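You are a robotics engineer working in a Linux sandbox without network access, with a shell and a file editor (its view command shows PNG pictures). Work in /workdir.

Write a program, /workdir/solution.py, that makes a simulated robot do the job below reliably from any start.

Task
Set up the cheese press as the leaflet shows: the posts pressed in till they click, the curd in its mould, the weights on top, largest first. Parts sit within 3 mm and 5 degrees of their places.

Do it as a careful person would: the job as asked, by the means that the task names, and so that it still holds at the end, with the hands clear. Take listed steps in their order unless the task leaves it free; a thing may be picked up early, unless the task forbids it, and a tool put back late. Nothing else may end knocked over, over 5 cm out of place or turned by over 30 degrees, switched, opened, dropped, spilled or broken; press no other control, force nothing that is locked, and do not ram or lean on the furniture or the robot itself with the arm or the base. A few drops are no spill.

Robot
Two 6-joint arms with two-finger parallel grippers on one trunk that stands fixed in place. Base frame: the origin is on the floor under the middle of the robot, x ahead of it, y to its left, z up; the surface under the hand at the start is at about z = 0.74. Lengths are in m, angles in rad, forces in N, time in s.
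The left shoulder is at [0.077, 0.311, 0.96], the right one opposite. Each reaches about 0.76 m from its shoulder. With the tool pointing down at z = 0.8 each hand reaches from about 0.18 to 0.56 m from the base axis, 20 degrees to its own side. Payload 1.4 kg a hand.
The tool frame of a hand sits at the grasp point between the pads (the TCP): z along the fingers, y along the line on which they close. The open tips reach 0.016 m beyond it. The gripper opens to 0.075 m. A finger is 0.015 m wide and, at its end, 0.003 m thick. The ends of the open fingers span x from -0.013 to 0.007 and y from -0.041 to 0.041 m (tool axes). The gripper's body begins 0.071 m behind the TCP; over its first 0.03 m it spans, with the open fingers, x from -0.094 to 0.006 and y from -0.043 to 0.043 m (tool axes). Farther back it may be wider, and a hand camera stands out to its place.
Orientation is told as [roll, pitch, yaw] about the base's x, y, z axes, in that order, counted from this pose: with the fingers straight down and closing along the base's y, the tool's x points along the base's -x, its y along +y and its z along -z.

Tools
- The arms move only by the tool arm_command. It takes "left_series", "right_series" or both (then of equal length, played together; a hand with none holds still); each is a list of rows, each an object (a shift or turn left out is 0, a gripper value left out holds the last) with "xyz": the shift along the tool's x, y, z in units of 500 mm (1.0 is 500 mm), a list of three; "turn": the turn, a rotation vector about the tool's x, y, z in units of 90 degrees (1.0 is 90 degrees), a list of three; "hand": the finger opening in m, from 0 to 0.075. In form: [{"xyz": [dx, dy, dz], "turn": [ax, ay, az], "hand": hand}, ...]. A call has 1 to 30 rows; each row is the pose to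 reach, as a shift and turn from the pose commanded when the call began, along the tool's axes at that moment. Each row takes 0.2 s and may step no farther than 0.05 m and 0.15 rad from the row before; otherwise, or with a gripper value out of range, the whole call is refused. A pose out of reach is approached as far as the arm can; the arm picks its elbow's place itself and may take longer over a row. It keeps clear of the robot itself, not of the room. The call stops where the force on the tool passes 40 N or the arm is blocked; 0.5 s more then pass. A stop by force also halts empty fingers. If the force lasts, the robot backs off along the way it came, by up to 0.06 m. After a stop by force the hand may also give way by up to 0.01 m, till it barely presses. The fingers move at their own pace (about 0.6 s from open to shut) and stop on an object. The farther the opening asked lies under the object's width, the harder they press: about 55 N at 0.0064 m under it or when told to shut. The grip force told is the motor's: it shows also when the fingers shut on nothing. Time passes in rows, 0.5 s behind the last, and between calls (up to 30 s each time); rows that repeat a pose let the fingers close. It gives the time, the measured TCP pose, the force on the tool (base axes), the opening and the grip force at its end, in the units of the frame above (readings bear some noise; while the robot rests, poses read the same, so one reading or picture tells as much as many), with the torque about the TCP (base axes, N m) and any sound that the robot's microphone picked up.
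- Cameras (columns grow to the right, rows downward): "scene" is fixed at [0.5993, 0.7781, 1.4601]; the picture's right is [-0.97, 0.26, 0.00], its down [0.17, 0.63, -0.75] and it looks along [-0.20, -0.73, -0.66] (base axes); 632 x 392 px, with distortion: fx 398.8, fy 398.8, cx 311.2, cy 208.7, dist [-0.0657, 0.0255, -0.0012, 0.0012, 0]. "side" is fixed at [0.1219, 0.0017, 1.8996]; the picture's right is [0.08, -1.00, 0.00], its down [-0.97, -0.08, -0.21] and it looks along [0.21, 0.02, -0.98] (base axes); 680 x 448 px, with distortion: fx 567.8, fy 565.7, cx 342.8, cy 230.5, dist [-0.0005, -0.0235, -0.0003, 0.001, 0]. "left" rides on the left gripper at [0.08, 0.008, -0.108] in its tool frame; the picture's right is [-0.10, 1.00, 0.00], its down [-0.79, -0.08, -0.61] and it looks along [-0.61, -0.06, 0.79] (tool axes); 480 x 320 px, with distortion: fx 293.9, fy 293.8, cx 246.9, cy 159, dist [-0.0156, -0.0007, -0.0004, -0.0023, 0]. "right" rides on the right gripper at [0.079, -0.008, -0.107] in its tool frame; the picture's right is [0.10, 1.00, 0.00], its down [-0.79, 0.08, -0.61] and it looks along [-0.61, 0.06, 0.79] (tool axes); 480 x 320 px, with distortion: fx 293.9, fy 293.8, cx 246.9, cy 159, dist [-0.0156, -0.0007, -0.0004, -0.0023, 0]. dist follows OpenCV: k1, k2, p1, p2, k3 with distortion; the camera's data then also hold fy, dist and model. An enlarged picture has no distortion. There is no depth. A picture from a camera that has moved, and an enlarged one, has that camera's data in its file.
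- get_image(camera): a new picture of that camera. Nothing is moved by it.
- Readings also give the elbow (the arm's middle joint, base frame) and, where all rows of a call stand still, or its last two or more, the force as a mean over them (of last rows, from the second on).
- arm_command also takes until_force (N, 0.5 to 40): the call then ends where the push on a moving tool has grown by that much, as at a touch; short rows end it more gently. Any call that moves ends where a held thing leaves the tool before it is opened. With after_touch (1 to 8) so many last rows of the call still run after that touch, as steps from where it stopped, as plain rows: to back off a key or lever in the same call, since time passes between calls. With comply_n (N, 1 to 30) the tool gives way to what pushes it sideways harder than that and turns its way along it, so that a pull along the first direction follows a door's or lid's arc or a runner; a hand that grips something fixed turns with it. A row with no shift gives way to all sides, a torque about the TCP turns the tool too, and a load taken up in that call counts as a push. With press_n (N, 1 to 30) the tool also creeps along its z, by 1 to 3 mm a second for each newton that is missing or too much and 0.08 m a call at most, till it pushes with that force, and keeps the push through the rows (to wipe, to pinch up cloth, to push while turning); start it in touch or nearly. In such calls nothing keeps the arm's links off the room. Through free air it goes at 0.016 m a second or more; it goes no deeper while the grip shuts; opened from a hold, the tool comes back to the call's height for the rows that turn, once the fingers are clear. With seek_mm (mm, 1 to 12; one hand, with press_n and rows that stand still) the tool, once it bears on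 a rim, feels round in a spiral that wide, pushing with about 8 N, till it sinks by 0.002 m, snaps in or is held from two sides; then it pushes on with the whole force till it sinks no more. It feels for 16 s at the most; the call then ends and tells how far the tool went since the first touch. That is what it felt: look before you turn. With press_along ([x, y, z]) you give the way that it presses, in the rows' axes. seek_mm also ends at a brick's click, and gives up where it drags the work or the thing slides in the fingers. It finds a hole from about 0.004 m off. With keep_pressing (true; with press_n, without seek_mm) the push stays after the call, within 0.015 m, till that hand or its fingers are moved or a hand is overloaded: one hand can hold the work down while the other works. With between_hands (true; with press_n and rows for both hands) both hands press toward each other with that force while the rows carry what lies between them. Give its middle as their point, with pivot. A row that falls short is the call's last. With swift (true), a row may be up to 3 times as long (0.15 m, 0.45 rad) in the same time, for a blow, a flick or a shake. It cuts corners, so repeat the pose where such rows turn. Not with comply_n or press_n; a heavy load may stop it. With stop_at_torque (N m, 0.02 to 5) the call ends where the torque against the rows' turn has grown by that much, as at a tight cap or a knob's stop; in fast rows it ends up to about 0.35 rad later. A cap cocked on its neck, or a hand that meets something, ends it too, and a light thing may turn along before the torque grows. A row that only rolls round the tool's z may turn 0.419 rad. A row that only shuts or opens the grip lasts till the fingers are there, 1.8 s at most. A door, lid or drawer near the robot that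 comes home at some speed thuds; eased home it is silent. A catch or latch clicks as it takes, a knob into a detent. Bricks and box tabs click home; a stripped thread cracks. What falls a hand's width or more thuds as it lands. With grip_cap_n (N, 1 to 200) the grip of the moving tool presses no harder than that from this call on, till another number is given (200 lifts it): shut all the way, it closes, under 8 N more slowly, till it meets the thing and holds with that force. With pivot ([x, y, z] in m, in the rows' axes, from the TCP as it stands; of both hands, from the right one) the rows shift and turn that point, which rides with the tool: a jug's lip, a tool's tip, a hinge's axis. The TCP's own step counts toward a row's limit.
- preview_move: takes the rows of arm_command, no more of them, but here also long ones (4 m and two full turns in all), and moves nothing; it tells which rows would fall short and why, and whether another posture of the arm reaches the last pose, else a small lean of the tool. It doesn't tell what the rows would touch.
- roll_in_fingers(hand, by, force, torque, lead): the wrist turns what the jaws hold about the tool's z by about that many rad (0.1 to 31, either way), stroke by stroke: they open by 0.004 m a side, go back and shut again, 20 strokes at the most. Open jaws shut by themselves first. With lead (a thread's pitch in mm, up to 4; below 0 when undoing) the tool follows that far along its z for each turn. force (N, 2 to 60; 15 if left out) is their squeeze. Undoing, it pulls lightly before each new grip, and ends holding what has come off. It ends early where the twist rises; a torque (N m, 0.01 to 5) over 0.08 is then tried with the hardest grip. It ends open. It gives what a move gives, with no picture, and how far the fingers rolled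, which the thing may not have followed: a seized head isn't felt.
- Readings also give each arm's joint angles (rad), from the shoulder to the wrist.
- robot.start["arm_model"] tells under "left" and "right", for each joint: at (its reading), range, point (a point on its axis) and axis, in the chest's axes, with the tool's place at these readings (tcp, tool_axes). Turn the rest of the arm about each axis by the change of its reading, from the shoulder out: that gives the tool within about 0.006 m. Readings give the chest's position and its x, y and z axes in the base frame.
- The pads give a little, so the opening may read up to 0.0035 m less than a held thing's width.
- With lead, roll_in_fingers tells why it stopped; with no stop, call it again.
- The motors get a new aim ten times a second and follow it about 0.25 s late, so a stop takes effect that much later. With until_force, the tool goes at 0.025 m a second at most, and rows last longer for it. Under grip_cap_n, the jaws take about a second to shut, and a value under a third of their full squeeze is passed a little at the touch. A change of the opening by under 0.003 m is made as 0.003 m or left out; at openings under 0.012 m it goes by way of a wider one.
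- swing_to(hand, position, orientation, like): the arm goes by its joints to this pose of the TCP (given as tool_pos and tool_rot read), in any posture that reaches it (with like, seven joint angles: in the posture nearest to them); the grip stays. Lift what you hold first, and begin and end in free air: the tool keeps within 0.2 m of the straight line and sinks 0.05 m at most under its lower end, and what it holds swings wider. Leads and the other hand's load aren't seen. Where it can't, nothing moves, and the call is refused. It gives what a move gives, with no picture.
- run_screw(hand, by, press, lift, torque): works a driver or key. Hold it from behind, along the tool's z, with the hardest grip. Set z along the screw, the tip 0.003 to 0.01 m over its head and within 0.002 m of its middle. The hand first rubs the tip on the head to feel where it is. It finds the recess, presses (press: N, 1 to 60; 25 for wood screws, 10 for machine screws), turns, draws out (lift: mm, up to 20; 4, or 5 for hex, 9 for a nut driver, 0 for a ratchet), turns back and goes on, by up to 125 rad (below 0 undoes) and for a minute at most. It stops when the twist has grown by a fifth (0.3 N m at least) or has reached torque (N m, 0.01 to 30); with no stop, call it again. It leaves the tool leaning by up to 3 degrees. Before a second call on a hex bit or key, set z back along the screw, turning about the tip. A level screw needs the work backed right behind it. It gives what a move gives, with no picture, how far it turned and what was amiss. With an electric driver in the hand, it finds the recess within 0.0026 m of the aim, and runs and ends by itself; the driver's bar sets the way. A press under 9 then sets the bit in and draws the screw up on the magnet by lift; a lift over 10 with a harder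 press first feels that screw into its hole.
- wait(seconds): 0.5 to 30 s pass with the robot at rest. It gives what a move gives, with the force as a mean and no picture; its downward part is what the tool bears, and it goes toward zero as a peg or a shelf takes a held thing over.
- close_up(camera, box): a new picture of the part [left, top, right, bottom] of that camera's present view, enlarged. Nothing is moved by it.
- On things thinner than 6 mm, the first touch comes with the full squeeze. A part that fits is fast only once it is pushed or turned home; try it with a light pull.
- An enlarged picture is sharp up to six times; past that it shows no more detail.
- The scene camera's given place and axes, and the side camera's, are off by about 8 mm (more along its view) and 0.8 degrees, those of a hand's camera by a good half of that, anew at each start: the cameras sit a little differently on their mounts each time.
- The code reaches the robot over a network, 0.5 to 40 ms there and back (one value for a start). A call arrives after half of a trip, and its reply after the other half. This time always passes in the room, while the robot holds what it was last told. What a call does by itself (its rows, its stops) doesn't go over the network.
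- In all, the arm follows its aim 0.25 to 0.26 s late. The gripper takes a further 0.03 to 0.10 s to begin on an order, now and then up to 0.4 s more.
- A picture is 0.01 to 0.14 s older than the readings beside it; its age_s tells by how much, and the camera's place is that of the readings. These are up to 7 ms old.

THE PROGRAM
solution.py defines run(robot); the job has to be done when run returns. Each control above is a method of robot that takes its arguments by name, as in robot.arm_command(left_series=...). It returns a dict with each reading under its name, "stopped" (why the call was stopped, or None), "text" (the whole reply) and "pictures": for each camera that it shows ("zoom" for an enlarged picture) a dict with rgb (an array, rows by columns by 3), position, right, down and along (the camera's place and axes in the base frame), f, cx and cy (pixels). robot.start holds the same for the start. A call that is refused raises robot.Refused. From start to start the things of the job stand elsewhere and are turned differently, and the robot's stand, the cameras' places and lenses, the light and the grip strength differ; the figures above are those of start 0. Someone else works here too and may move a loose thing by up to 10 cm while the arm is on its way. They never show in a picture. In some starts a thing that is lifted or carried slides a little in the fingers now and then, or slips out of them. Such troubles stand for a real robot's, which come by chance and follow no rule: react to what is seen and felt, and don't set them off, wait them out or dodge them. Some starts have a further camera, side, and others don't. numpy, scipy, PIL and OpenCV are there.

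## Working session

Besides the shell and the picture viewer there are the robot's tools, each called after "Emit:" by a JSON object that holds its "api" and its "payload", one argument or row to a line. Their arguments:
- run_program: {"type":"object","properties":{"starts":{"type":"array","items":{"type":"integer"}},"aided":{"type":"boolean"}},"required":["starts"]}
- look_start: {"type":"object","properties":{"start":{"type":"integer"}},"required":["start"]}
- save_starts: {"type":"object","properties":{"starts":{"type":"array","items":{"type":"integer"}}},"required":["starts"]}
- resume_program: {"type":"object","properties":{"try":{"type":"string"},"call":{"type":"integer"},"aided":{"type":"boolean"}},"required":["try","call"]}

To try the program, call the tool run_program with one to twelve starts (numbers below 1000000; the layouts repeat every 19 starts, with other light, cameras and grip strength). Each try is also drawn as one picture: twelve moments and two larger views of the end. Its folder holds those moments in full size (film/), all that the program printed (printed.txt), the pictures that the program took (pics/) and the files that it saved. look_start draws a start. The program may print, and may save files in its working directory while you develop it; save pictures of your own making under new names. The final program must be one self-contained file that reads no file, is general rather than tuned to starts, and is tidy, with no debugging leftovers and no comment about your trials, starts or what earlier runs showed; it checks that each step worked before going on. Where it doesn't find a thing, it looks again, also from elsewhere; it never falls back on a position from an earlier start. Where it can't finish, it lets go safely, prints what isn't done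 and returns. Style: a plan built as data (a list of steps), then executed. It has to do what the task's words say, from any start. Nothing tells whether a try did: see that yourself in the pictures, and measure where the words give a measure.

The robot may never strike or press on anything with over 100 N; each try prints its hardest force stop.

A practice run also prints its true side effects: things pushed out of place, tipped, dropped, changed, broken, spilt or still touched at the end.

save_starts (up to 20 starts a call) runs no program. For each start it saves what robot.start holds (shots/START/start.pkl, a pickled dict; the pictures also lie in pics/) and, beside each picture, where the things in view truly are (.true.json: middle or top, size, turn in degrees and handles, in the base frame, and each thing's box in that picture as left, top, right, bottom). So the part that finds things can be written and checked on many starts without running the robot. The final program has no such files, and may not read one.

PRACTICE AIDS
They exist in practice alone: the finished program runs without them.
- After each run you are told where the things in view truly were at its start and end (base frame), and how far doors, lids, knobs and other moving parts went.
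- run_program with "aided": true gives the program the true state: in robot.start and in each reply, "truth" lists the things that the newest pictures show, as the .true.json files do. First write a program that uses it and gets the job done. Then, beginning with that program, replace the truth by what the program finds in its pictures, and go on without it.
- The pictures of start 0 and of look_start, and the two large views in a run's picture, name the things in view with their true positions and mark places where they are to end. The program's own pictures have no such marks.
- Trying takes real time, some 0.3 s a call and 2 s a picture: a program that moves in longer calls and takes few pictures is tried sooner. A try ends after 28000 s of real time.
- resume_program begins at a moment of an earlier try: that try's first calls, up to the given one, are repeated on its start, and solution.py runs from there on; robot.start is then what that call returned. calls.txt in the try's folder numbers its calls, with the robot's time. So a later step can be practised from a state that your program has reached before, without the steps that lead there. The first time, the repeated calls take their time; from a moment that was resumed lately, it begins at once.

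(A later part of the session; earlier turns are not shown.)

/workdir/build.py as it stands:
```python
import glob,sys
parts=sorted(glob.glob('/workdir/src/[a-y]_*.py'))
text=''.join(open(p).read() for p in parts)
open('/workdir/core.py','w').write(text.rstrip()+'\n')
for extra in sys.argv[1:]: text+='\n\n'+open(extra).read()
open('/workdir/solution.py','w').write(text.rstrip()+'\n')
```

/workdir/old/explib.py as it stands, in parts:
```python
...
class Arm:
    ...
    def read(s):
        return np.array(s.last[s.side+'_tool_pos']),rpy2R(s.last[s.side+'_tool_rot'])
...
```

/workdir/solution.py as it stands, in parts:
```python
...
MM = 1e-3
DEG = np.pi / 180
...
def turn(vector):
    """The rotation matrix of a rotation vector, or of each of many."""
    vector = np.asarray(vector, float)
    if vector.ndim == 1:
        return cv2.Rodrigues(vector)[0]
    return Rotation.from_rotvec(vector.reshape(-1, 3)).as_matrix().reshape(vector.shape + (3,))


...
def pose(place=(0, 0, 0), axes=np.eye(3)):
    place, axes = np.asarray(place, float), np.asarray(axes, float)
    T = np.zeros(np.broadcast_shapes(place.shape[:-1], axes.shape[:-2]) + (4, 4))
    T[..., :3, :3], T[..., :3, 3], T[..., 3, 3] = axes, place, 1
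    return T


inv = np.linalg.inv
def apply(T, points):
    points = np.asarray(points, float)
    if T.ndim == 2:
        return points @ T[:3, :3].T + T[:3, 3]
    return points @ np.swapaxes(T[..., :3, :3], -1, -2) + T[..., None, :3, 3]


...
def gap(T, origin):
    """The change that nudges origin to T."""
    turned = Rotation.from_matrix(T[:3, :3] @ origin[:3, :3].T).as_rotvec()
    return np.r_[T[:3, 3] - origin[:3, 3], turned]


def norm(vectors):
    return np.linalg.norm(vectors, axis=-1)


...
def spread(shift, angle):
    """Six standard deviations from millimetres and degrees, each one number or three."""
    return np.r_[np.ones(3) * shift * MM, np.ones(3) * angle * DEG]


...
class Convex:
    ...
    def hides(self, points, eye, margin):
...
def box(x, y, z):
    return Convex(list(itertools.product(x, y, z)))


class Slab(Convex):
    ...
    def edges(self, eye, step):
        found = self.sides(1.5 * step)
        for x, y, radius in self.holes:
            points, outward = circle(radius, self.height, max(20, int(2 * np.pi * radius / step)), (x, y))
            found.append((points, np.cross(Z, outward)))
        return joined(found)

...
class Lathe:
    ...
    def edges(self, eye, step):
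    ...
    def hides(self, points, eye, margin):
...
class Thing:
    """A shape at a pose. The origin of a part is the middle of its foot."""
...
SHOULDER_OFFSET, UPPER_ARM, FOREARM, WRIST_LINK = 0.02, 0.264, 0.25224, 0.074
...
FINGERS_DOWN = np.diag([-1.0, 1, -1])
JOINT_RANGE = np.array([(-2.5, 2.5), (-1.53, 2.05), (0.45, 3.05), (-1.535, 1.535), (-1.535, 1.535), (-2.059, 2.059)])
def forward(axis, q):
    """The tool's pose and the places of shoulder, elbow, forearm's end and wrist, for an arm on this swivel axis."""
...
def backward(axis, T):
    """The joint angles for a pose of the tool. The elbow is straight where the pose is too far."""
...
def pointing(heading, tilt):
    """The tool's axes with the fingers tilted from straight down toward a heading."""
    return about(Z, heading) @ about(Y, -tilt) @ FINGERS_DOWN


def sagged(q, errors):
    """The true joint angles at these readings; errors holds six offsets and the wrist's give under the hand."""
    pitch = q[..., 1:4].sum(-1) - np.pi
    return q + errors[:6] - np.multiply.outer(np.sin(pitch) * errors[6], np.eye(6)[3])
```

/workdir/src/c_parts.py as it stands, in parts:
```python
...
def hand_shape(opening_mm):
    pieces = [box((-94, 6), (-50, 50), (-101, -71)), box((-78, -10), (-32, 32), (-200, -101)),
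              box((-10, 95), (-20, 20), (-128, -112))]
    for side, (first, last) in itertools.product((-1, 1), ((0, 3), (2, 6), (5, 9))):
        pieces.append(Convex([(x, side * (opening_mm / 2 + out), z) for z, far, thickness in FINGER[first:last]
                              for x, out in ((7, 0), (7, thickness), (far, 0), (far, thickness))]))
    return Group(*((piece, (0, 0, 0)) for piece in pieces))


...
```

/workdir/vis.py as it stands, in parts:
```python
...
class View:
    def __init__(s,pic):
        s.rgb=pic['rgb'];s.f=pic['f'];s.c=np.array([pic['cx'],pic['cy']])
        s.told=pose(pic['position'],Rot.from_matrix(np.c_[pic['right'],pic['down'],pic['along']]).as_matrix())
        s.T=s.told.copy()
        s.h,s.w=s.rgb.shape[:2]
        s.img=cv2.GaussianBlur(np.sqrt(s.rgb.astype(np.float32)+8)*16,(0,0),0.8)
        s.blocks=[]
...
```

```bash
cd /workdir && python - <<'E'
import re
p='src/c_parts.py';s=open(p).read()
s=s.replace("box((-10, 95), (-20, 20), (-128, -112))]","box((-10, 60), (-8, 8), (-124, -114))]")
open(p,'w').write(s)
E
cat > src/e_vision.py <<'E'
# ---------------------------------------------------------------- fitting outlines to pictures

class View:
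    """An undistorted picture with the pose of its camera, and the hand that carries the camera."""

    def __init__(self, picture):
        self.rgb = picture['rgb']
        self.focal, self.centre = picture['f'], np.array([picture['cx'], picture['cy']])
        axes = Rotation.from_matrix(np.c_[picture['right'], picture['down'], picture['along']]).as_matrix()
        self.pose = pose(picture['position'], axes)
        self.tones = cv2.GaussianBlur(np.sqrt(self.rgb.astype(np.float32) + 8) * 16, (0, 0), 0.8)
        self.joints = self.hand = self.mount = None

    @property
    def place(self):
        return self.pose[:3, 3]

    def project(self, points):
        local = apply(inv(self.pose), points)
        return local[..., :2] / np.maximum(local[..., 2:], 1e-3) * self.focal + self.centre

    def scale(self, point):
        """Pixels to a metre at a point."""
        return self.focal / max((point - self.place) @ self.pose[:3, 2], 0.03)

    def on_level(self, pixels, height):
        rays = np.c_[(pixels - self.centre) / self.focal, np.ones(len(pixels))] @ self.pose[:3, :3].T
        return self.place + rays * (height - self.place[2]) / np.minimum(rays[:, 2:], -0.05)

    def sample(self, image, pixels):
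        pixels = pixels.astype(np.float32)
        return cv2.remap(image, pixels[..., 0], pixels[..., 1], cv2.INTER_LINEAR, borderMode=cv2.BORDER_REPLICATE)

    def sees(self, points, others=()):
        pixels = self.project(points)
        seen = ((pixels > 4) & (pixels < np.array(self.rgb.shape[1::-1]) - 5)).all(1)
        blocks = [(thing, 0.7 * MM) for thing in others]
        if self.hand:
            blocks.append((Thing(self.hand, self.pose @ inv(self.mount)), 1.5 * MM))
        return seen & unhidden(points, self.place, blocks, seen)


def unhidden(points, eye, blocks, asked):
    """Which of the points asked for are behind none of the blocks: things, each grown by a margin."""
    free = asked.copy()
    way = points - eye
    for thing, margin in blocks:
        towards = thing.middle - eye
        nearest = way * np.clip(way @ towards / (way * way).sum(1), 0, 1)[:, None]
        close = np.flatnonzero(free & (norm(nearest - towards) < thing.shape.size + margin))
        if len(close):
            back = inv(thing.pose)
            free[close] = ~thing.shape.hides(apply(back, points[close]), apply(back, eye), margin)
    return free


def outline(thing, view, others=()):
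    """Points on a thing's visible edges (in its own frame), their pixels, and the edges' normals in the picture."""
    eye = apply(inv(thing.pose), view.place)
    points, tangents = thing.shape.edges(eye, 6 / view.scale(thing.middle))
    shown = view.sees(apply(thing.pose, points), [other for other in others if other is not thing])
    shown[shown] = ~thing.shape.hides(points[shown], eye, -0.1 * MM)
    points, tangents = points[shown], tangents[shown]
    pixels = view.project(apply(thing.pose, points))
    along = view.project(apply(thing.pose, points + 0.1 * MM * tangents)) - pixels
    return points, pixels, along[:, ::-1] * [-1, 1] / (norm(along)[:, None] + 1e-12)


def crossings(view, pixels, normals, reach):
    """Along each normal, the offsets and strengths of the picture's edges that run across it."""
    offsets = np.arange(-reach - 2, reach + 3)
    across = pixels[:, None] + offsets[:, None] * normals[:, None]
    left, middle, right = (view.sample(view.tones, across + side * normals[:, None, ::-1] * [1, -1])
                           for side in (-1.5, 0, 1.5))
    mean = (left + middle + right) / 3
    slope = norm(mean[:, 2:] - mean[:, :-2]) / 2
    before, at, after = slope[:, :-2], slope[:, 1:-1], slope[:, 2:]
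    strength = at - norm(left - right)[:, 2:-2] / 3
    peak = (at >= before) & (at > after) & (strength > 0.8)
    exact = offsets[2:-2] + peak * 0.5 * (before - after) / np.minimum(before - 2 * at + after, -1e-6)
    return exact, strength * peak


@dataclass
class Freedom:
    """Things and views that may move together, by about sigma along and round the axes of a frame."""
    members: list
    frame: np.ndarray
    sigma: np.ndarray


@dataclass
class Match:
    found: dict              # for each thing and view, the edge points that were found and that were looked for
    information: np.ndarray  # the inverse covariance of the freedoms

    def count(self, thing, views=None):
        counts = [count for (t, view), count in self.found.items() if t is thing and (not views or view in views)]
        return np.sum(counts + [(0, 0)], axis=0)

    def quality(self, thing, views=None):
        found, sought = self.count(thing, views)
        return found / (sought + 5)


def fit(things, views, freedoms, others=(), reach=5 * MM):
    """Move the members of the freedoms till the things' outlines lie on the edges in the views."""
    others = set(things) | set(others)
    weights = np.concatenate([freedom.sigma for freedom in freedoms]) ** -2.0
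    moved = np.zeros(len(weights))
    widths = [reach]
    while widths[-1] > 0.35 * MM:
        widths.append(widths[-1] / 1.6)
    for width in widths:
        traces = []
        for thing, view in itertools.product(things, views):
            points, pixels, normals = outline(thing, view, others)
            if len(points):
                blur = max(1.2, width * view.scale(thing.middle))
                traces.append((thing, view, points, pixels, normals, blur,
                               *crossings(view, pixels, normals, int(2 * blur + 2))))
        for _ in range(3):
            information, pull, found = np.diag(weights), -weights * moved, {}
            for thing, view, points, pixels, normals, blur, offsets, strengths in traces:
                world = apply(thing.pose, points)
                local = apply(inv(view.pose), world)
                misses = offsets - ((view.project(world) - pixels) * normals).sum(1)[:, None]
                best = (strengths / (strengths + 6) * np.exp(-0.5 * (misses / blur) ** 2)).argmax(1)
                miss, strength = (values[np.arange(len(best)), best] for values in (misses, strengths))
                trust = strength / (strength + 4) * np.clip(1 - (miss / 2 / blur) ** 2, 0, 1) ** 2 / blur ** 2
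                shift = np.c_[normals, -(normals * local[:, :2]).sum(1) / local[:, 2]] * view.focal / local[:, 2:]
                shift = shift @ view.pose[:3, :3].T
                slopes = np.zeros((len(points), len(freedoms), 6))
                for i, freedom in enumerate(freedoms):
                    sign = (thing in freedom.members) - (view in freedom.members)
                    if sign:
                        axes, origin = freedom.frame[:3, :3], freedom.frame[:3, 3]
                        slopes[:, i] = sign * np.c_[shift @ axes, np.cross(world - origin, shift) @ axes]
                slopes = slopes.reshape(len(points), -1)
                information += slopes.T @ (slopes * trust[:, None])
                pull += slopes.T @ (trust * miss)
                found[thing, view] = ((np.abs(miss) < 1.1 * blur) & (strength > 1.2)).sum(), len(points)
            change = np.linalg.solve(information, pull)
            moved += change
            for freedom, step in zip(freedoms, change.reshape(-1, 6)):
                motion = freedom.frame @ pose(step[:3], turn(step[3:])) @ inv(freedom.frame)
                freedom.frame = motion @ freedom.frame
                for member in freedom.members:
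                    member.pose = motion @ member.pose
    return Match(found, information)


def loose(thing, shift, angle):
    """The freedom of one thing about its middle, along the room's axes."""
    return Freedom([thing], pose(thing.middle), spread(shift, angle))


def slide(thing, view, others=(), reach=15 * MM):
    """The shift across a view, within reach, that lays a thing's outline best on the picture's edges."""
    points, pixels, normals = outline(thing, view, others)
    if len(points) < 10:
        return np.zeros(3)
    scale = view.scale(thing.middle)
    step = max(1.5, reach * scale / 14)
    steps = np.arange(-reach * scale // step, reach * scale // step + 1) * step
    shifts = np.stack(np.meshgrid(steps, steps), -1).reshape(-1, 2)
    smooth = cv2.GaussianBlur(view.tones, (0, 0), 0.6 * step)
    gx, gy = (view.sample(cv2.Sobel(smooth, -1, *order, scale=step / 16), pixels[:, None] + shifts)
              for order in ((1, 0), (0, 1)))
    nx, ny = normals.T[..., None, None]
    strength = np.maximum(norm(gx * nx + gy * ny) - 2 * norm(gx * ny - gy * nx), 0)
    score = (strength / (strength + 3)).mean(0) * (1 - 0.1 * (norm(shifts) / (reach * scale)) ** 2)
    return view.pose[:3, :2] @ shifts[score.argmax()] / scale


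E
cat > src/f_arm.py <<'E'
# ---------------------------------------------------------------- an arm

PICTURE = np.array([480, 320])
OPEN = 0.075


class Arm:
    """Poses that go in and out of an arm are true ones: its readings and commands pass through its calibration."""

    def __init__(self, robot, side):
        self.robot, self.side = robot, side
        self.outward = 1 if side == 'left' else -1
        self.axis = np.array(robot.start['chest position']) + [0.06, 0.3 * self.outward, 0]
        self.take(robot.start)
        self.aim = self.reading
        self.lens = View(robot.start['pictures'][side])
        self.told_mount = self.mount = inv(self.reading) @ self.lens.pose
        self.errors = np.zeros(7)   # of the joints, see sagged
        self.drift = np.eye(4)      # what pictures near the press have added to the calibration
        self.lead = np.zeros(6)     # how far the joints' commands run ahead to make up for friction and load
        self.held = None            # the thing in the fingers
        self.grip = None            # its pose in the tool frame

    def take(self, reply):
        self.reply = reply
        axes = Rotation.from_euler('xyz', reply[f'{self.side}_tool_rot']).as_matrix() @ FINGERS_DOWN
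        self.reading = pose(reply[f'{self.side}_tool_pos'], axes)
        self.opening = reply[f'{self.side}_gripper_width']

    @property
    def tool(self):
        return self.tool_at(backward(self.axis, self.reading))

    @property
    def hand(self):
        return Thing(hand_shape(round(self.opening / MM)), self.tool)

    def tool_at(self, joints):
        return self.drift @ forward(self.axis, sagged(joints, self.errors))[0]

    def joints_for(self, T):
        return sagged(backward(self.axis, inv(self.drift) @ T), -self.errors)

    def leeway(self, T):
        """How far the joint nearest to a limit is from it; below zero where the pose is out of reach."""
        joints = self.joints_for(T)
        return np.minimum(joints - JOINT_RANGE[:, 0], JOINT_RANGE[:, 1] - joints).min(-1)

    def bearing(self, place):
        return np.arctan2(place[..., 1] - self.axis[1], place[..., 0] - self.axis[0])

    def station(self, radius, bearing, roll, tilt, height=1.0):
        """A pose about the shoulder. Bearing and roll are in degrees toward the arm's own side."""
        bearing, roll = self.outward * bearing * DEG, self.outward * roll * DEG
        place = self.axis * [1, 1, 0] + [radius * np.cos(bearing), radius * np.sin(bearing), height]
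        return pose(place, pointing(bearing + roll, tilt * DEG))

    def viewpoint(self, target, distance, heading, tilt):
        """The tool's pose that has the target in the part of the picture that is free of the fingers."""
        ray = self.mount[:3, :3] @ [0, -0.28, 0.96]
        axes = pointing(heading, tilt)
        back = self.mount[:3, 3] + np.multiply.outer(distance, ray)
        return pose(target - (axes @ back[..., None])[..., 0], axes)

    def command(self, aims, **options):
        """Play poses as rows. Tell whether all of them were reached without a stop."""
        for first in range(0, len(aims), 30):
            steps = inv(self.aim) @ aims[first:first + 30]
            turns = Rotation.from_matrix(steps[:, :3, :3]).as_rotvec()
            rows = [{'xyz': (step[:3, 3] / 0.5).tolist(), 'turn': (turned / (np.pi / 2)).tolist()}
                    for step, turned in zip(steps, turns)]
            self.take(self.robot.arm_command(**{f'{self.side}_series': rows}, **options))
            if self.reply['stopped'] or any('out of reach' in key for key in self.reply):
                self.aim, self.lead = self.reading, np.zeros(6)
                return False
            self.aim = self.aim @ steps[-1]
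        return True

    def move(self, *goals, pace=1.0, **options):
        """Go through the goals: straight where the tool hardly turns, else by the joints."""
        aims = [self.aim]
        for goal in goals:
            start, end = aims[-1], forward(self.axis, self.joints_for(goal) + self.lead)[0]
            probe = self.between(start, end, np.linspace(0, 1, 13))
            hops = np.array([gap(b, a) for a, b in zip(probe, probe[1:])])
            swept = np.abs(np.diff(backward(self.axis, probe), axis=0)).max()
            length = 12 * max(norm(hops[:, :3]).max() / 0.04, norm(hops[:, 3:]).max() / 0.12, swept / 0.14) / pace
            for count in itertools.count(1):
                speeds = np.minimum(0.3 * np.minimum(np.arange(1, count + 1), np.arange(count, 0, -1)), 1)
                if speeds.sum() >= length:
                    break
            aims.extend(self.between(start, end, np.cumsum(speeds) / speeds.sum()))
        return self.command(np.array(aims[1:]), **options)

    def between(self, start, end, shares):
        change = gap(end, start)
        if norm(change[3:]) < 0.15 and norm(change[:2]) < 0.06:
            steps = np.outer(shares, change)
            return pose(start[:3, 3] + steps[:, :3], turn(steps[:, 3:]) @ start[:3, :3])
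        first, last = backward(self.axis, start), backward(self.axis, end)
        return forward(self.axis, first + np.outer(shares, last - first))[0]

    def settle(self, goal, tolerance, point=(0, 0, 0), tries=6):
        """Lead the joints till a point of the tool reads within the tolerance of its goal; give what is left."""
        for left in range(tries, -1, -1):
            miss = norm(apply(goal, point) - apply(self.tool, point))
            if miss < tolerance or not left:
                return miss
            self.lead = np.clip(self.lead + self.joints_for(goal) - backward(self.axis, self.reading), -0.06, 0.06)
            self.move(goal)

    def set_fingers(self, opening, **options):
        rows = [{'hand': float(np.clip(opening, 0, OPEN))}]
        self.take(self.robot.arm_command(**{f'{self.side}_series': rows}, **options))

    def look(self, points=None):
        """A picture from the hand's camera: all of its view, or enlarged to hold the points."""
        middle, size = PICTURE / 2, 1.0
        if points is not None:
            self.lens.pose = self.tool @ self.mount
            pixels = np.clip(self.lens.project(points), 0, PICTURE)
            size = np.clip(((np.ptp(pixels, axis=0) + 24) / PICTURE).max(), 0.25, 1)
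            middle = np.clip((pixels.min(0) + pixels.max(0)) / 2, size * PICTURE / 2, PICTURE - size * PICTURE / 2)
        frame = np.r_[middle - size * PICTURE / 2, middle + size * PICTURE / 2].round().astype(int)
        view = View(self.robot.close_up(camera=self.side, box=frame.tolist())['pictures']['zoom'])
        view.joints = backward(self.axis, view.pose @ inv(self.told_mount))
        view.hand = self.hand.shape
        return self.locate(view)

    def locate(self, view):
        view.pose, view.mount = self.tool_at(view.joints) @ self.mount, self.mount
        return view


E
cat > devlog.py <<'E'
import pickle as _pickle, time as _time, traceback as _tb
class Logged:
    def __init__(s, robot):
        s._r = robot; s.start = robot.start; s.Refused = robot.Refused; s.calls = []
    def __getattr__(s, name):
        f = getattr(s._r, name)
        def call(**kw):
            try: r = f(**kw)
            except s.Refused as e:
                s.calls.append((name, kw, {'refused': str(e)})); raise
            d = dict(r)
            if d.get('pictures'): d['pictures'] = {k: {a: b for a, b in p.items() if a != 'rgb'} for k, p in d['pictures'].items()}
            s.calls.append((name, kw, d)); return r
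        return call
_run = run
def run(robot):
    r = Logged(robot); t = _time.time(); c = _time.process_time()
    try: _run(r)
    except Exception: print('CRASH', _tb.format_exc()[-1500:])
    finally:
        print('calls', len(r.calls), 'real', round(_time.time() - t), 'cpu', round(_time.process_time() - c))
        _pickle.dump({'start': r.start, 'calls': r.calls}, open('log.pkl', 'wb'))
E
cat > exp1.py <<'E'
SURVEY = [(0.21, 35, 0, 0), (0.32, 32, 0, 5), (0.33, 20, 0, 22), (0.33, -10, 0, 22), (0.33, -40, 0, 22), (0.32, -40, 0, 5),
          (0.32, -5, 0, 5), (0.21, -45, 0, 0), (0.21, -30, 80, 0), (0.21, 10, 75, 0)]
CAL = [(0.30, -70, 15), (0.38, -40, 35), (0.29, -10, 0), (0.36, 20, 25), (0.29, 75, 5), (0.36, 55, 35), (0.42, 0, 40), (0.27, 0, 15)]
def run(robot):
    arms = [Arm(robot, s) for s in ('left', 'right')]
    b = [t for t in robot.start['truth'] if t['name'] == 'cheese press base'][0]
    target = np.array([*b['centre'][:2], 0.775])
    for a in arms: a.move(a.station(0.22, 35, 0, 0))
    for a in arms:
        for st in SURVEY:
            T = a.station(*st)
            if a.leeway(T) < 0: print('skip', st, a.leeway(T)); continue
            if not a.move(T): print('short', st)
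            a.look()
        for d, roll, tilt in CAL:
            ds, ts = np.meshgrid(d + np.arange(0, 0.12, 0.01), tilt + np.arange(-10, 25, 2.5))
            Ts = a.viewpoint(target, ds.ravel(), a.bearing(target) + a.outward * roll * DEG + 0 * ts.ravel(), ts.ravel() * DEG)
            W = forward(a.axis, a.joints_for(Ts))[1]
            cam = apply(Ts, [[0.086, 0, -0.114]])[:, 0]
            u = np.clip(((cam - W[:, 0]) * (W[:, 1] - W[:, 0])).sum(1) / UPPER_ARM ** 2, 0, 1)
            free = norm(cam - W[:, 0] - u[:, None] * (W[:, 1] - W[:, 0]))
            cost = (ds.ravel() - d) / 0.01 + np.abs(ts.ravel() - tilt) / 3 + 1e3 * ((a.leeway(Ts) < 0.05) | (Ts[:, 2, 3] < 0.95) | (free < 0.1))
            if cost.min() > 500: print('no view', d, roll, tilt); continue
            if not a.move(Ts[cost.argmin()]): print('short', d, roll, tilt)
            a.look()
        a.move(a.station(0.22, 35, 0, 0))
E
python build.py exp1.py devlog.py && python -c "
import solution"
```

```text
(no output)
```

Emit:
{"api": "run_program", "payload": {
  "starts": [20,21,22],
  "aided": true
}}

```text
start 20: the program ran to its end; ended at 102 s after 76 calls; force stops 0; side effects: none; picture: runs/006_start20/film.png
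truly, at the start (base frame, m): cheese press base middle [0.284, 0.072, 0.757], turned 159.0 degrees; whey dish middle [0.277, 0.272, 0.76], turned -93.0 degrees; cheese mould middle [0.381, 0.248, 0.777], turned -93.0 degrees; round of curd middle [0.48, 0.508, 0.758], turned -87.0 degrees; follower middle [0.273, 0.418, 0.762], turned -10.0 degrees; pusher block middle [0.379, 0.326, 0.765], turned -179.0 degrees; pressing plate middle [0.441, -0.311, 0.799], turned -60.0 degrees; large press weight middle [0.213, -0.237, 0.76], turned -152.0 degrees; middle press weight middle [0.245, -0.33, 0.762], turned -82.0 degrees; small press weight middle [0.276, -0.138, 0.762], turned 39.0 degrees; press post middle [0.471, 0.416, 0.818], turned -93.0 degrees; press post middle [0.467, 0.356, 0.818], turned -93.0 degrees; press post middle [0.464, 0.296, 0.818], turned -93.0 degrees; press post middle [0.46, 0.236, 0.818], turned -93.0 degrees; right cheese board middle [0.363, -0.215, 0.744], turned -90.0 degrees; left cheese board middle [0.361, 0.332, 0.755], turned -93.0 degrees
truly, at the end (base frame, m): cheese press base middle [0.284, 0.072, 0.757], turned 159.0 degrees; whey dish middle [0.277, 0.272, 0.76], turned -93.0 degrees; cheese mould middle [0.381, 0.248, 0.777], turned -93.0 degrees; round of curd middle [0.48, 0.508, 0.758], turned -87.0 degrees; follower middle [0.273, 0.418, 0.762], turned -10.0 degrees; pusher block middle [0.379, 0.326, 0.765], turned -179.0 degrees; pressing plate middle [0.441, -0.311, 0.799], turned -60.0 degrees; large press weight middle [0.213, -0.237, 0.76], turned -152.0 degrees; middle press weight middle [0.245, -0.33, 0.762], turned -82.0 degrees; small press weight middle [0.276, -0.138, 0.762], turned 39.0 degrees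; press post middle [0.471, 0.416, 0.818], turned -93.0 degrees; press post middle [0.467, 0.356, 0.818], turned -93.0 degrees; press post middle [0.464, 0.296, 0.818], turned -93.0 degrees; press post middle [0.46, 0.236, 0.818], turned -93.0 degrees; left cheese board middle [0.361, 0.332, 0.755], turned -93.0 degrees; right cheese board middle [0.363, -0.215, 0.744], turned -90.0 degrees
no view 0.42 0 40
calls 76 real 91 cpu 1

start 21: the program ran to its end; ended at 95 s after 71 calls; force stops 0; side effects: none; picture: runs/006_start21/film.png
truly, at the start (base frame, m): cheese press base middle [0.43, -0.002, 0.757], turned -76.0 degrees; whey dish middle [0.425, 0.215, 0.76], turned -90.0 degrees; cheese mould middle [0.53, 0.197, 0.777], turned -90.0 degrees; round of curd middle [0.531, 0.385, 0.767], turned 40.0 degrees; follower middle [0.399, 0.37, 0.762], turned -14.0 degrees; pusher block middle [0.525, 0.259, 0.765], turned 2.0 degrees; pressing plate middle [0.581, -0.349, 0.799], turned 177.0 degrees; large press weight middle [0.425, -0.27, 0.762], turned -89.0 degrees; middle press weight middle [0.356, -0.376, 0.761], turned -11.0 degrees; small press weight middle [0.424, -0.181, 0.762], turned -89.0 degrees; press post middle [0.61, 0.37, 0.818], turned -90.0 degrees; press post middle [0.61, 0.31, 0.818], turned -90.0 degrees; press post middle [0.61, 0.25, 0.818], turned -90.0 degrees; press post middle [0.61, 0.19, 0.818], turned -90.0 degrees; right cheese board middle [0.5, -0.271, 0.744], turned -89.0 degrees; left cheese board middle [0.505, 0.28, 0.755], turned -90.0 degrees
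truly, at the end (base frame, m): cheese press base middle [0.43, -0.002, 0.757], turned -76.0 degrees; whey dish middle [0.425, 0.215, 0.76], turned -90.0 degrees; cheese mould middle [0.53, 0.197, 0.777], turned -90.0 degrees; round of curd middle [0.531, 0.385, 0.767], turned 40.0 degrees; follower middle [0.399, 0.37, 0.762], turned -14.0 degrees; pusher block middle [0.525, 0.259, 0.765], turned 2.0 degrees; pressing plate middle [0.581, -0.349, 0.799], turned 177.0 degrees; large press weight middle [0.425, -0.27, 0.762], turned -89.0 degrees; middle press weight middle [0.356, -0.376, 0.761], turned -11.0 degrees; small press weight middle [0.424, -0.181, 0.762], turned -89.0 degrees; press post middle [0.61, 0.37, 0.818], turned -90.0 degrees; press post middle [0.61, 0.31, 0.818], turned -90.0 degrees; press post middle [0.61, 0.25, 0.818], turned -90.0 degrees; press post middle [0.61, 0.19, 0.818], turned -90.0 degrees; right cheese board middle [0.5, -0.271, 0.744], turned -89.0 degrees; left cheese board middle [0.505, 0.28, 0.755], turned -90.0 degrees
no view 0.3 -70 15
no view 0.29 75 5
no view 0.29 75 5
calls 71 real 83 cpu 1

start 22: the program ran to its end; ended at 94 s after 70 calls; force stops 0; side effects: none; picture: runs/006_start22/film.png
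truly, at the start (base frame, m): cheese press base middle [0.359, -0.107, 0.757], turned -119.0 degrees; whey dish middle [0.325, 0.115, 0.76], turned -90.0 degrees; cheese mould middle [0.43, 0.097, 0.777], turned -90.0 degrees; round of curd middle [0.49, 0.322, 0.764], turned 174.0 degrees; follower middle [0.322, 0.287, 0.762], turned 14.0 degrees; pusher block middle [0.413, 0.188, 0.765], turned 149.0 degrees; pressing plate middle [0.468, -0.383, 0.799], turned -91.0 degrees; large press weight middle [0.246, -0.431, 0.758], turned 71.0 degrees; middle press weight middle [0.329, -0.47, 0.762], turned -91.0 degrees; small press weight middle [0.333, -0.288, 0.762], turned -91.0 degrees; press post middle [0.51, 0.27, 0.818], turned -90.0 degrees; press post middle [0.51, 0.21, 0.818], turned -90.0 degrees; press post middle [0.51, 0.15, 0.818], turned -90.0 degrees; press post middle [0.51, 0.09, 0.818], turned -90.0 degrees; right cheese board middle [0.406, -0.382, 0.744], turned -91.0 degrees; left cheese board middle [0.405, 0.18, 0.755], turned -90.0 degrees
truly, at the end (base frame, m): cheese press base middle [0.359, -0.107, 0.757], turned -119.0 degrees; whey dish middle [0.325, 0.115, 0.76], turned -90.0 degrees; cheese mould middle [0.43, 0.097, 0.777], turned -90.0 degrees; round of curd middle [0.49, 0.322, 0.764], turned 174.0 degrees; follower middle [0.322, 0.287, 0.762], turned 14.0 degrees; pusher block middle [0.413, 0.188, 0.765], turned 149.0 degrees; pressing plate middle [0.468, -0.383, 0.799], turned -91.0 degrees; large press weight middle [0.246, -0.431, 0.758], turned 71.0 degrees; middle press weight middle [0.329, -0.47, 0.762], turned -91.0 degrees; small press weight middle [0.333, -0.288, 0.762], turned -91.0 degrees; press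 post middle [0.51, 0.27, 0.818], turned -90.0 degrees; press post middle [0.51, 0.21, 0.818], turned -90.0 degrees; press post middle [0.51, 0.15, 0.818], turned -90.0 degrees; press post middle [0.51, 0.09, 0.818], turned -90.0 degrees; right cheese board middle [0.406, -0.382, 0.744], turned -91.0 degrees; left cheese board middle [0.405, 0.18, 0.755], turned -90.0 degrees
no view 0.3 -70 15
no view 0.29 75 5
no view 0.42 0 40
calls 70 real 83 cpu 0
```

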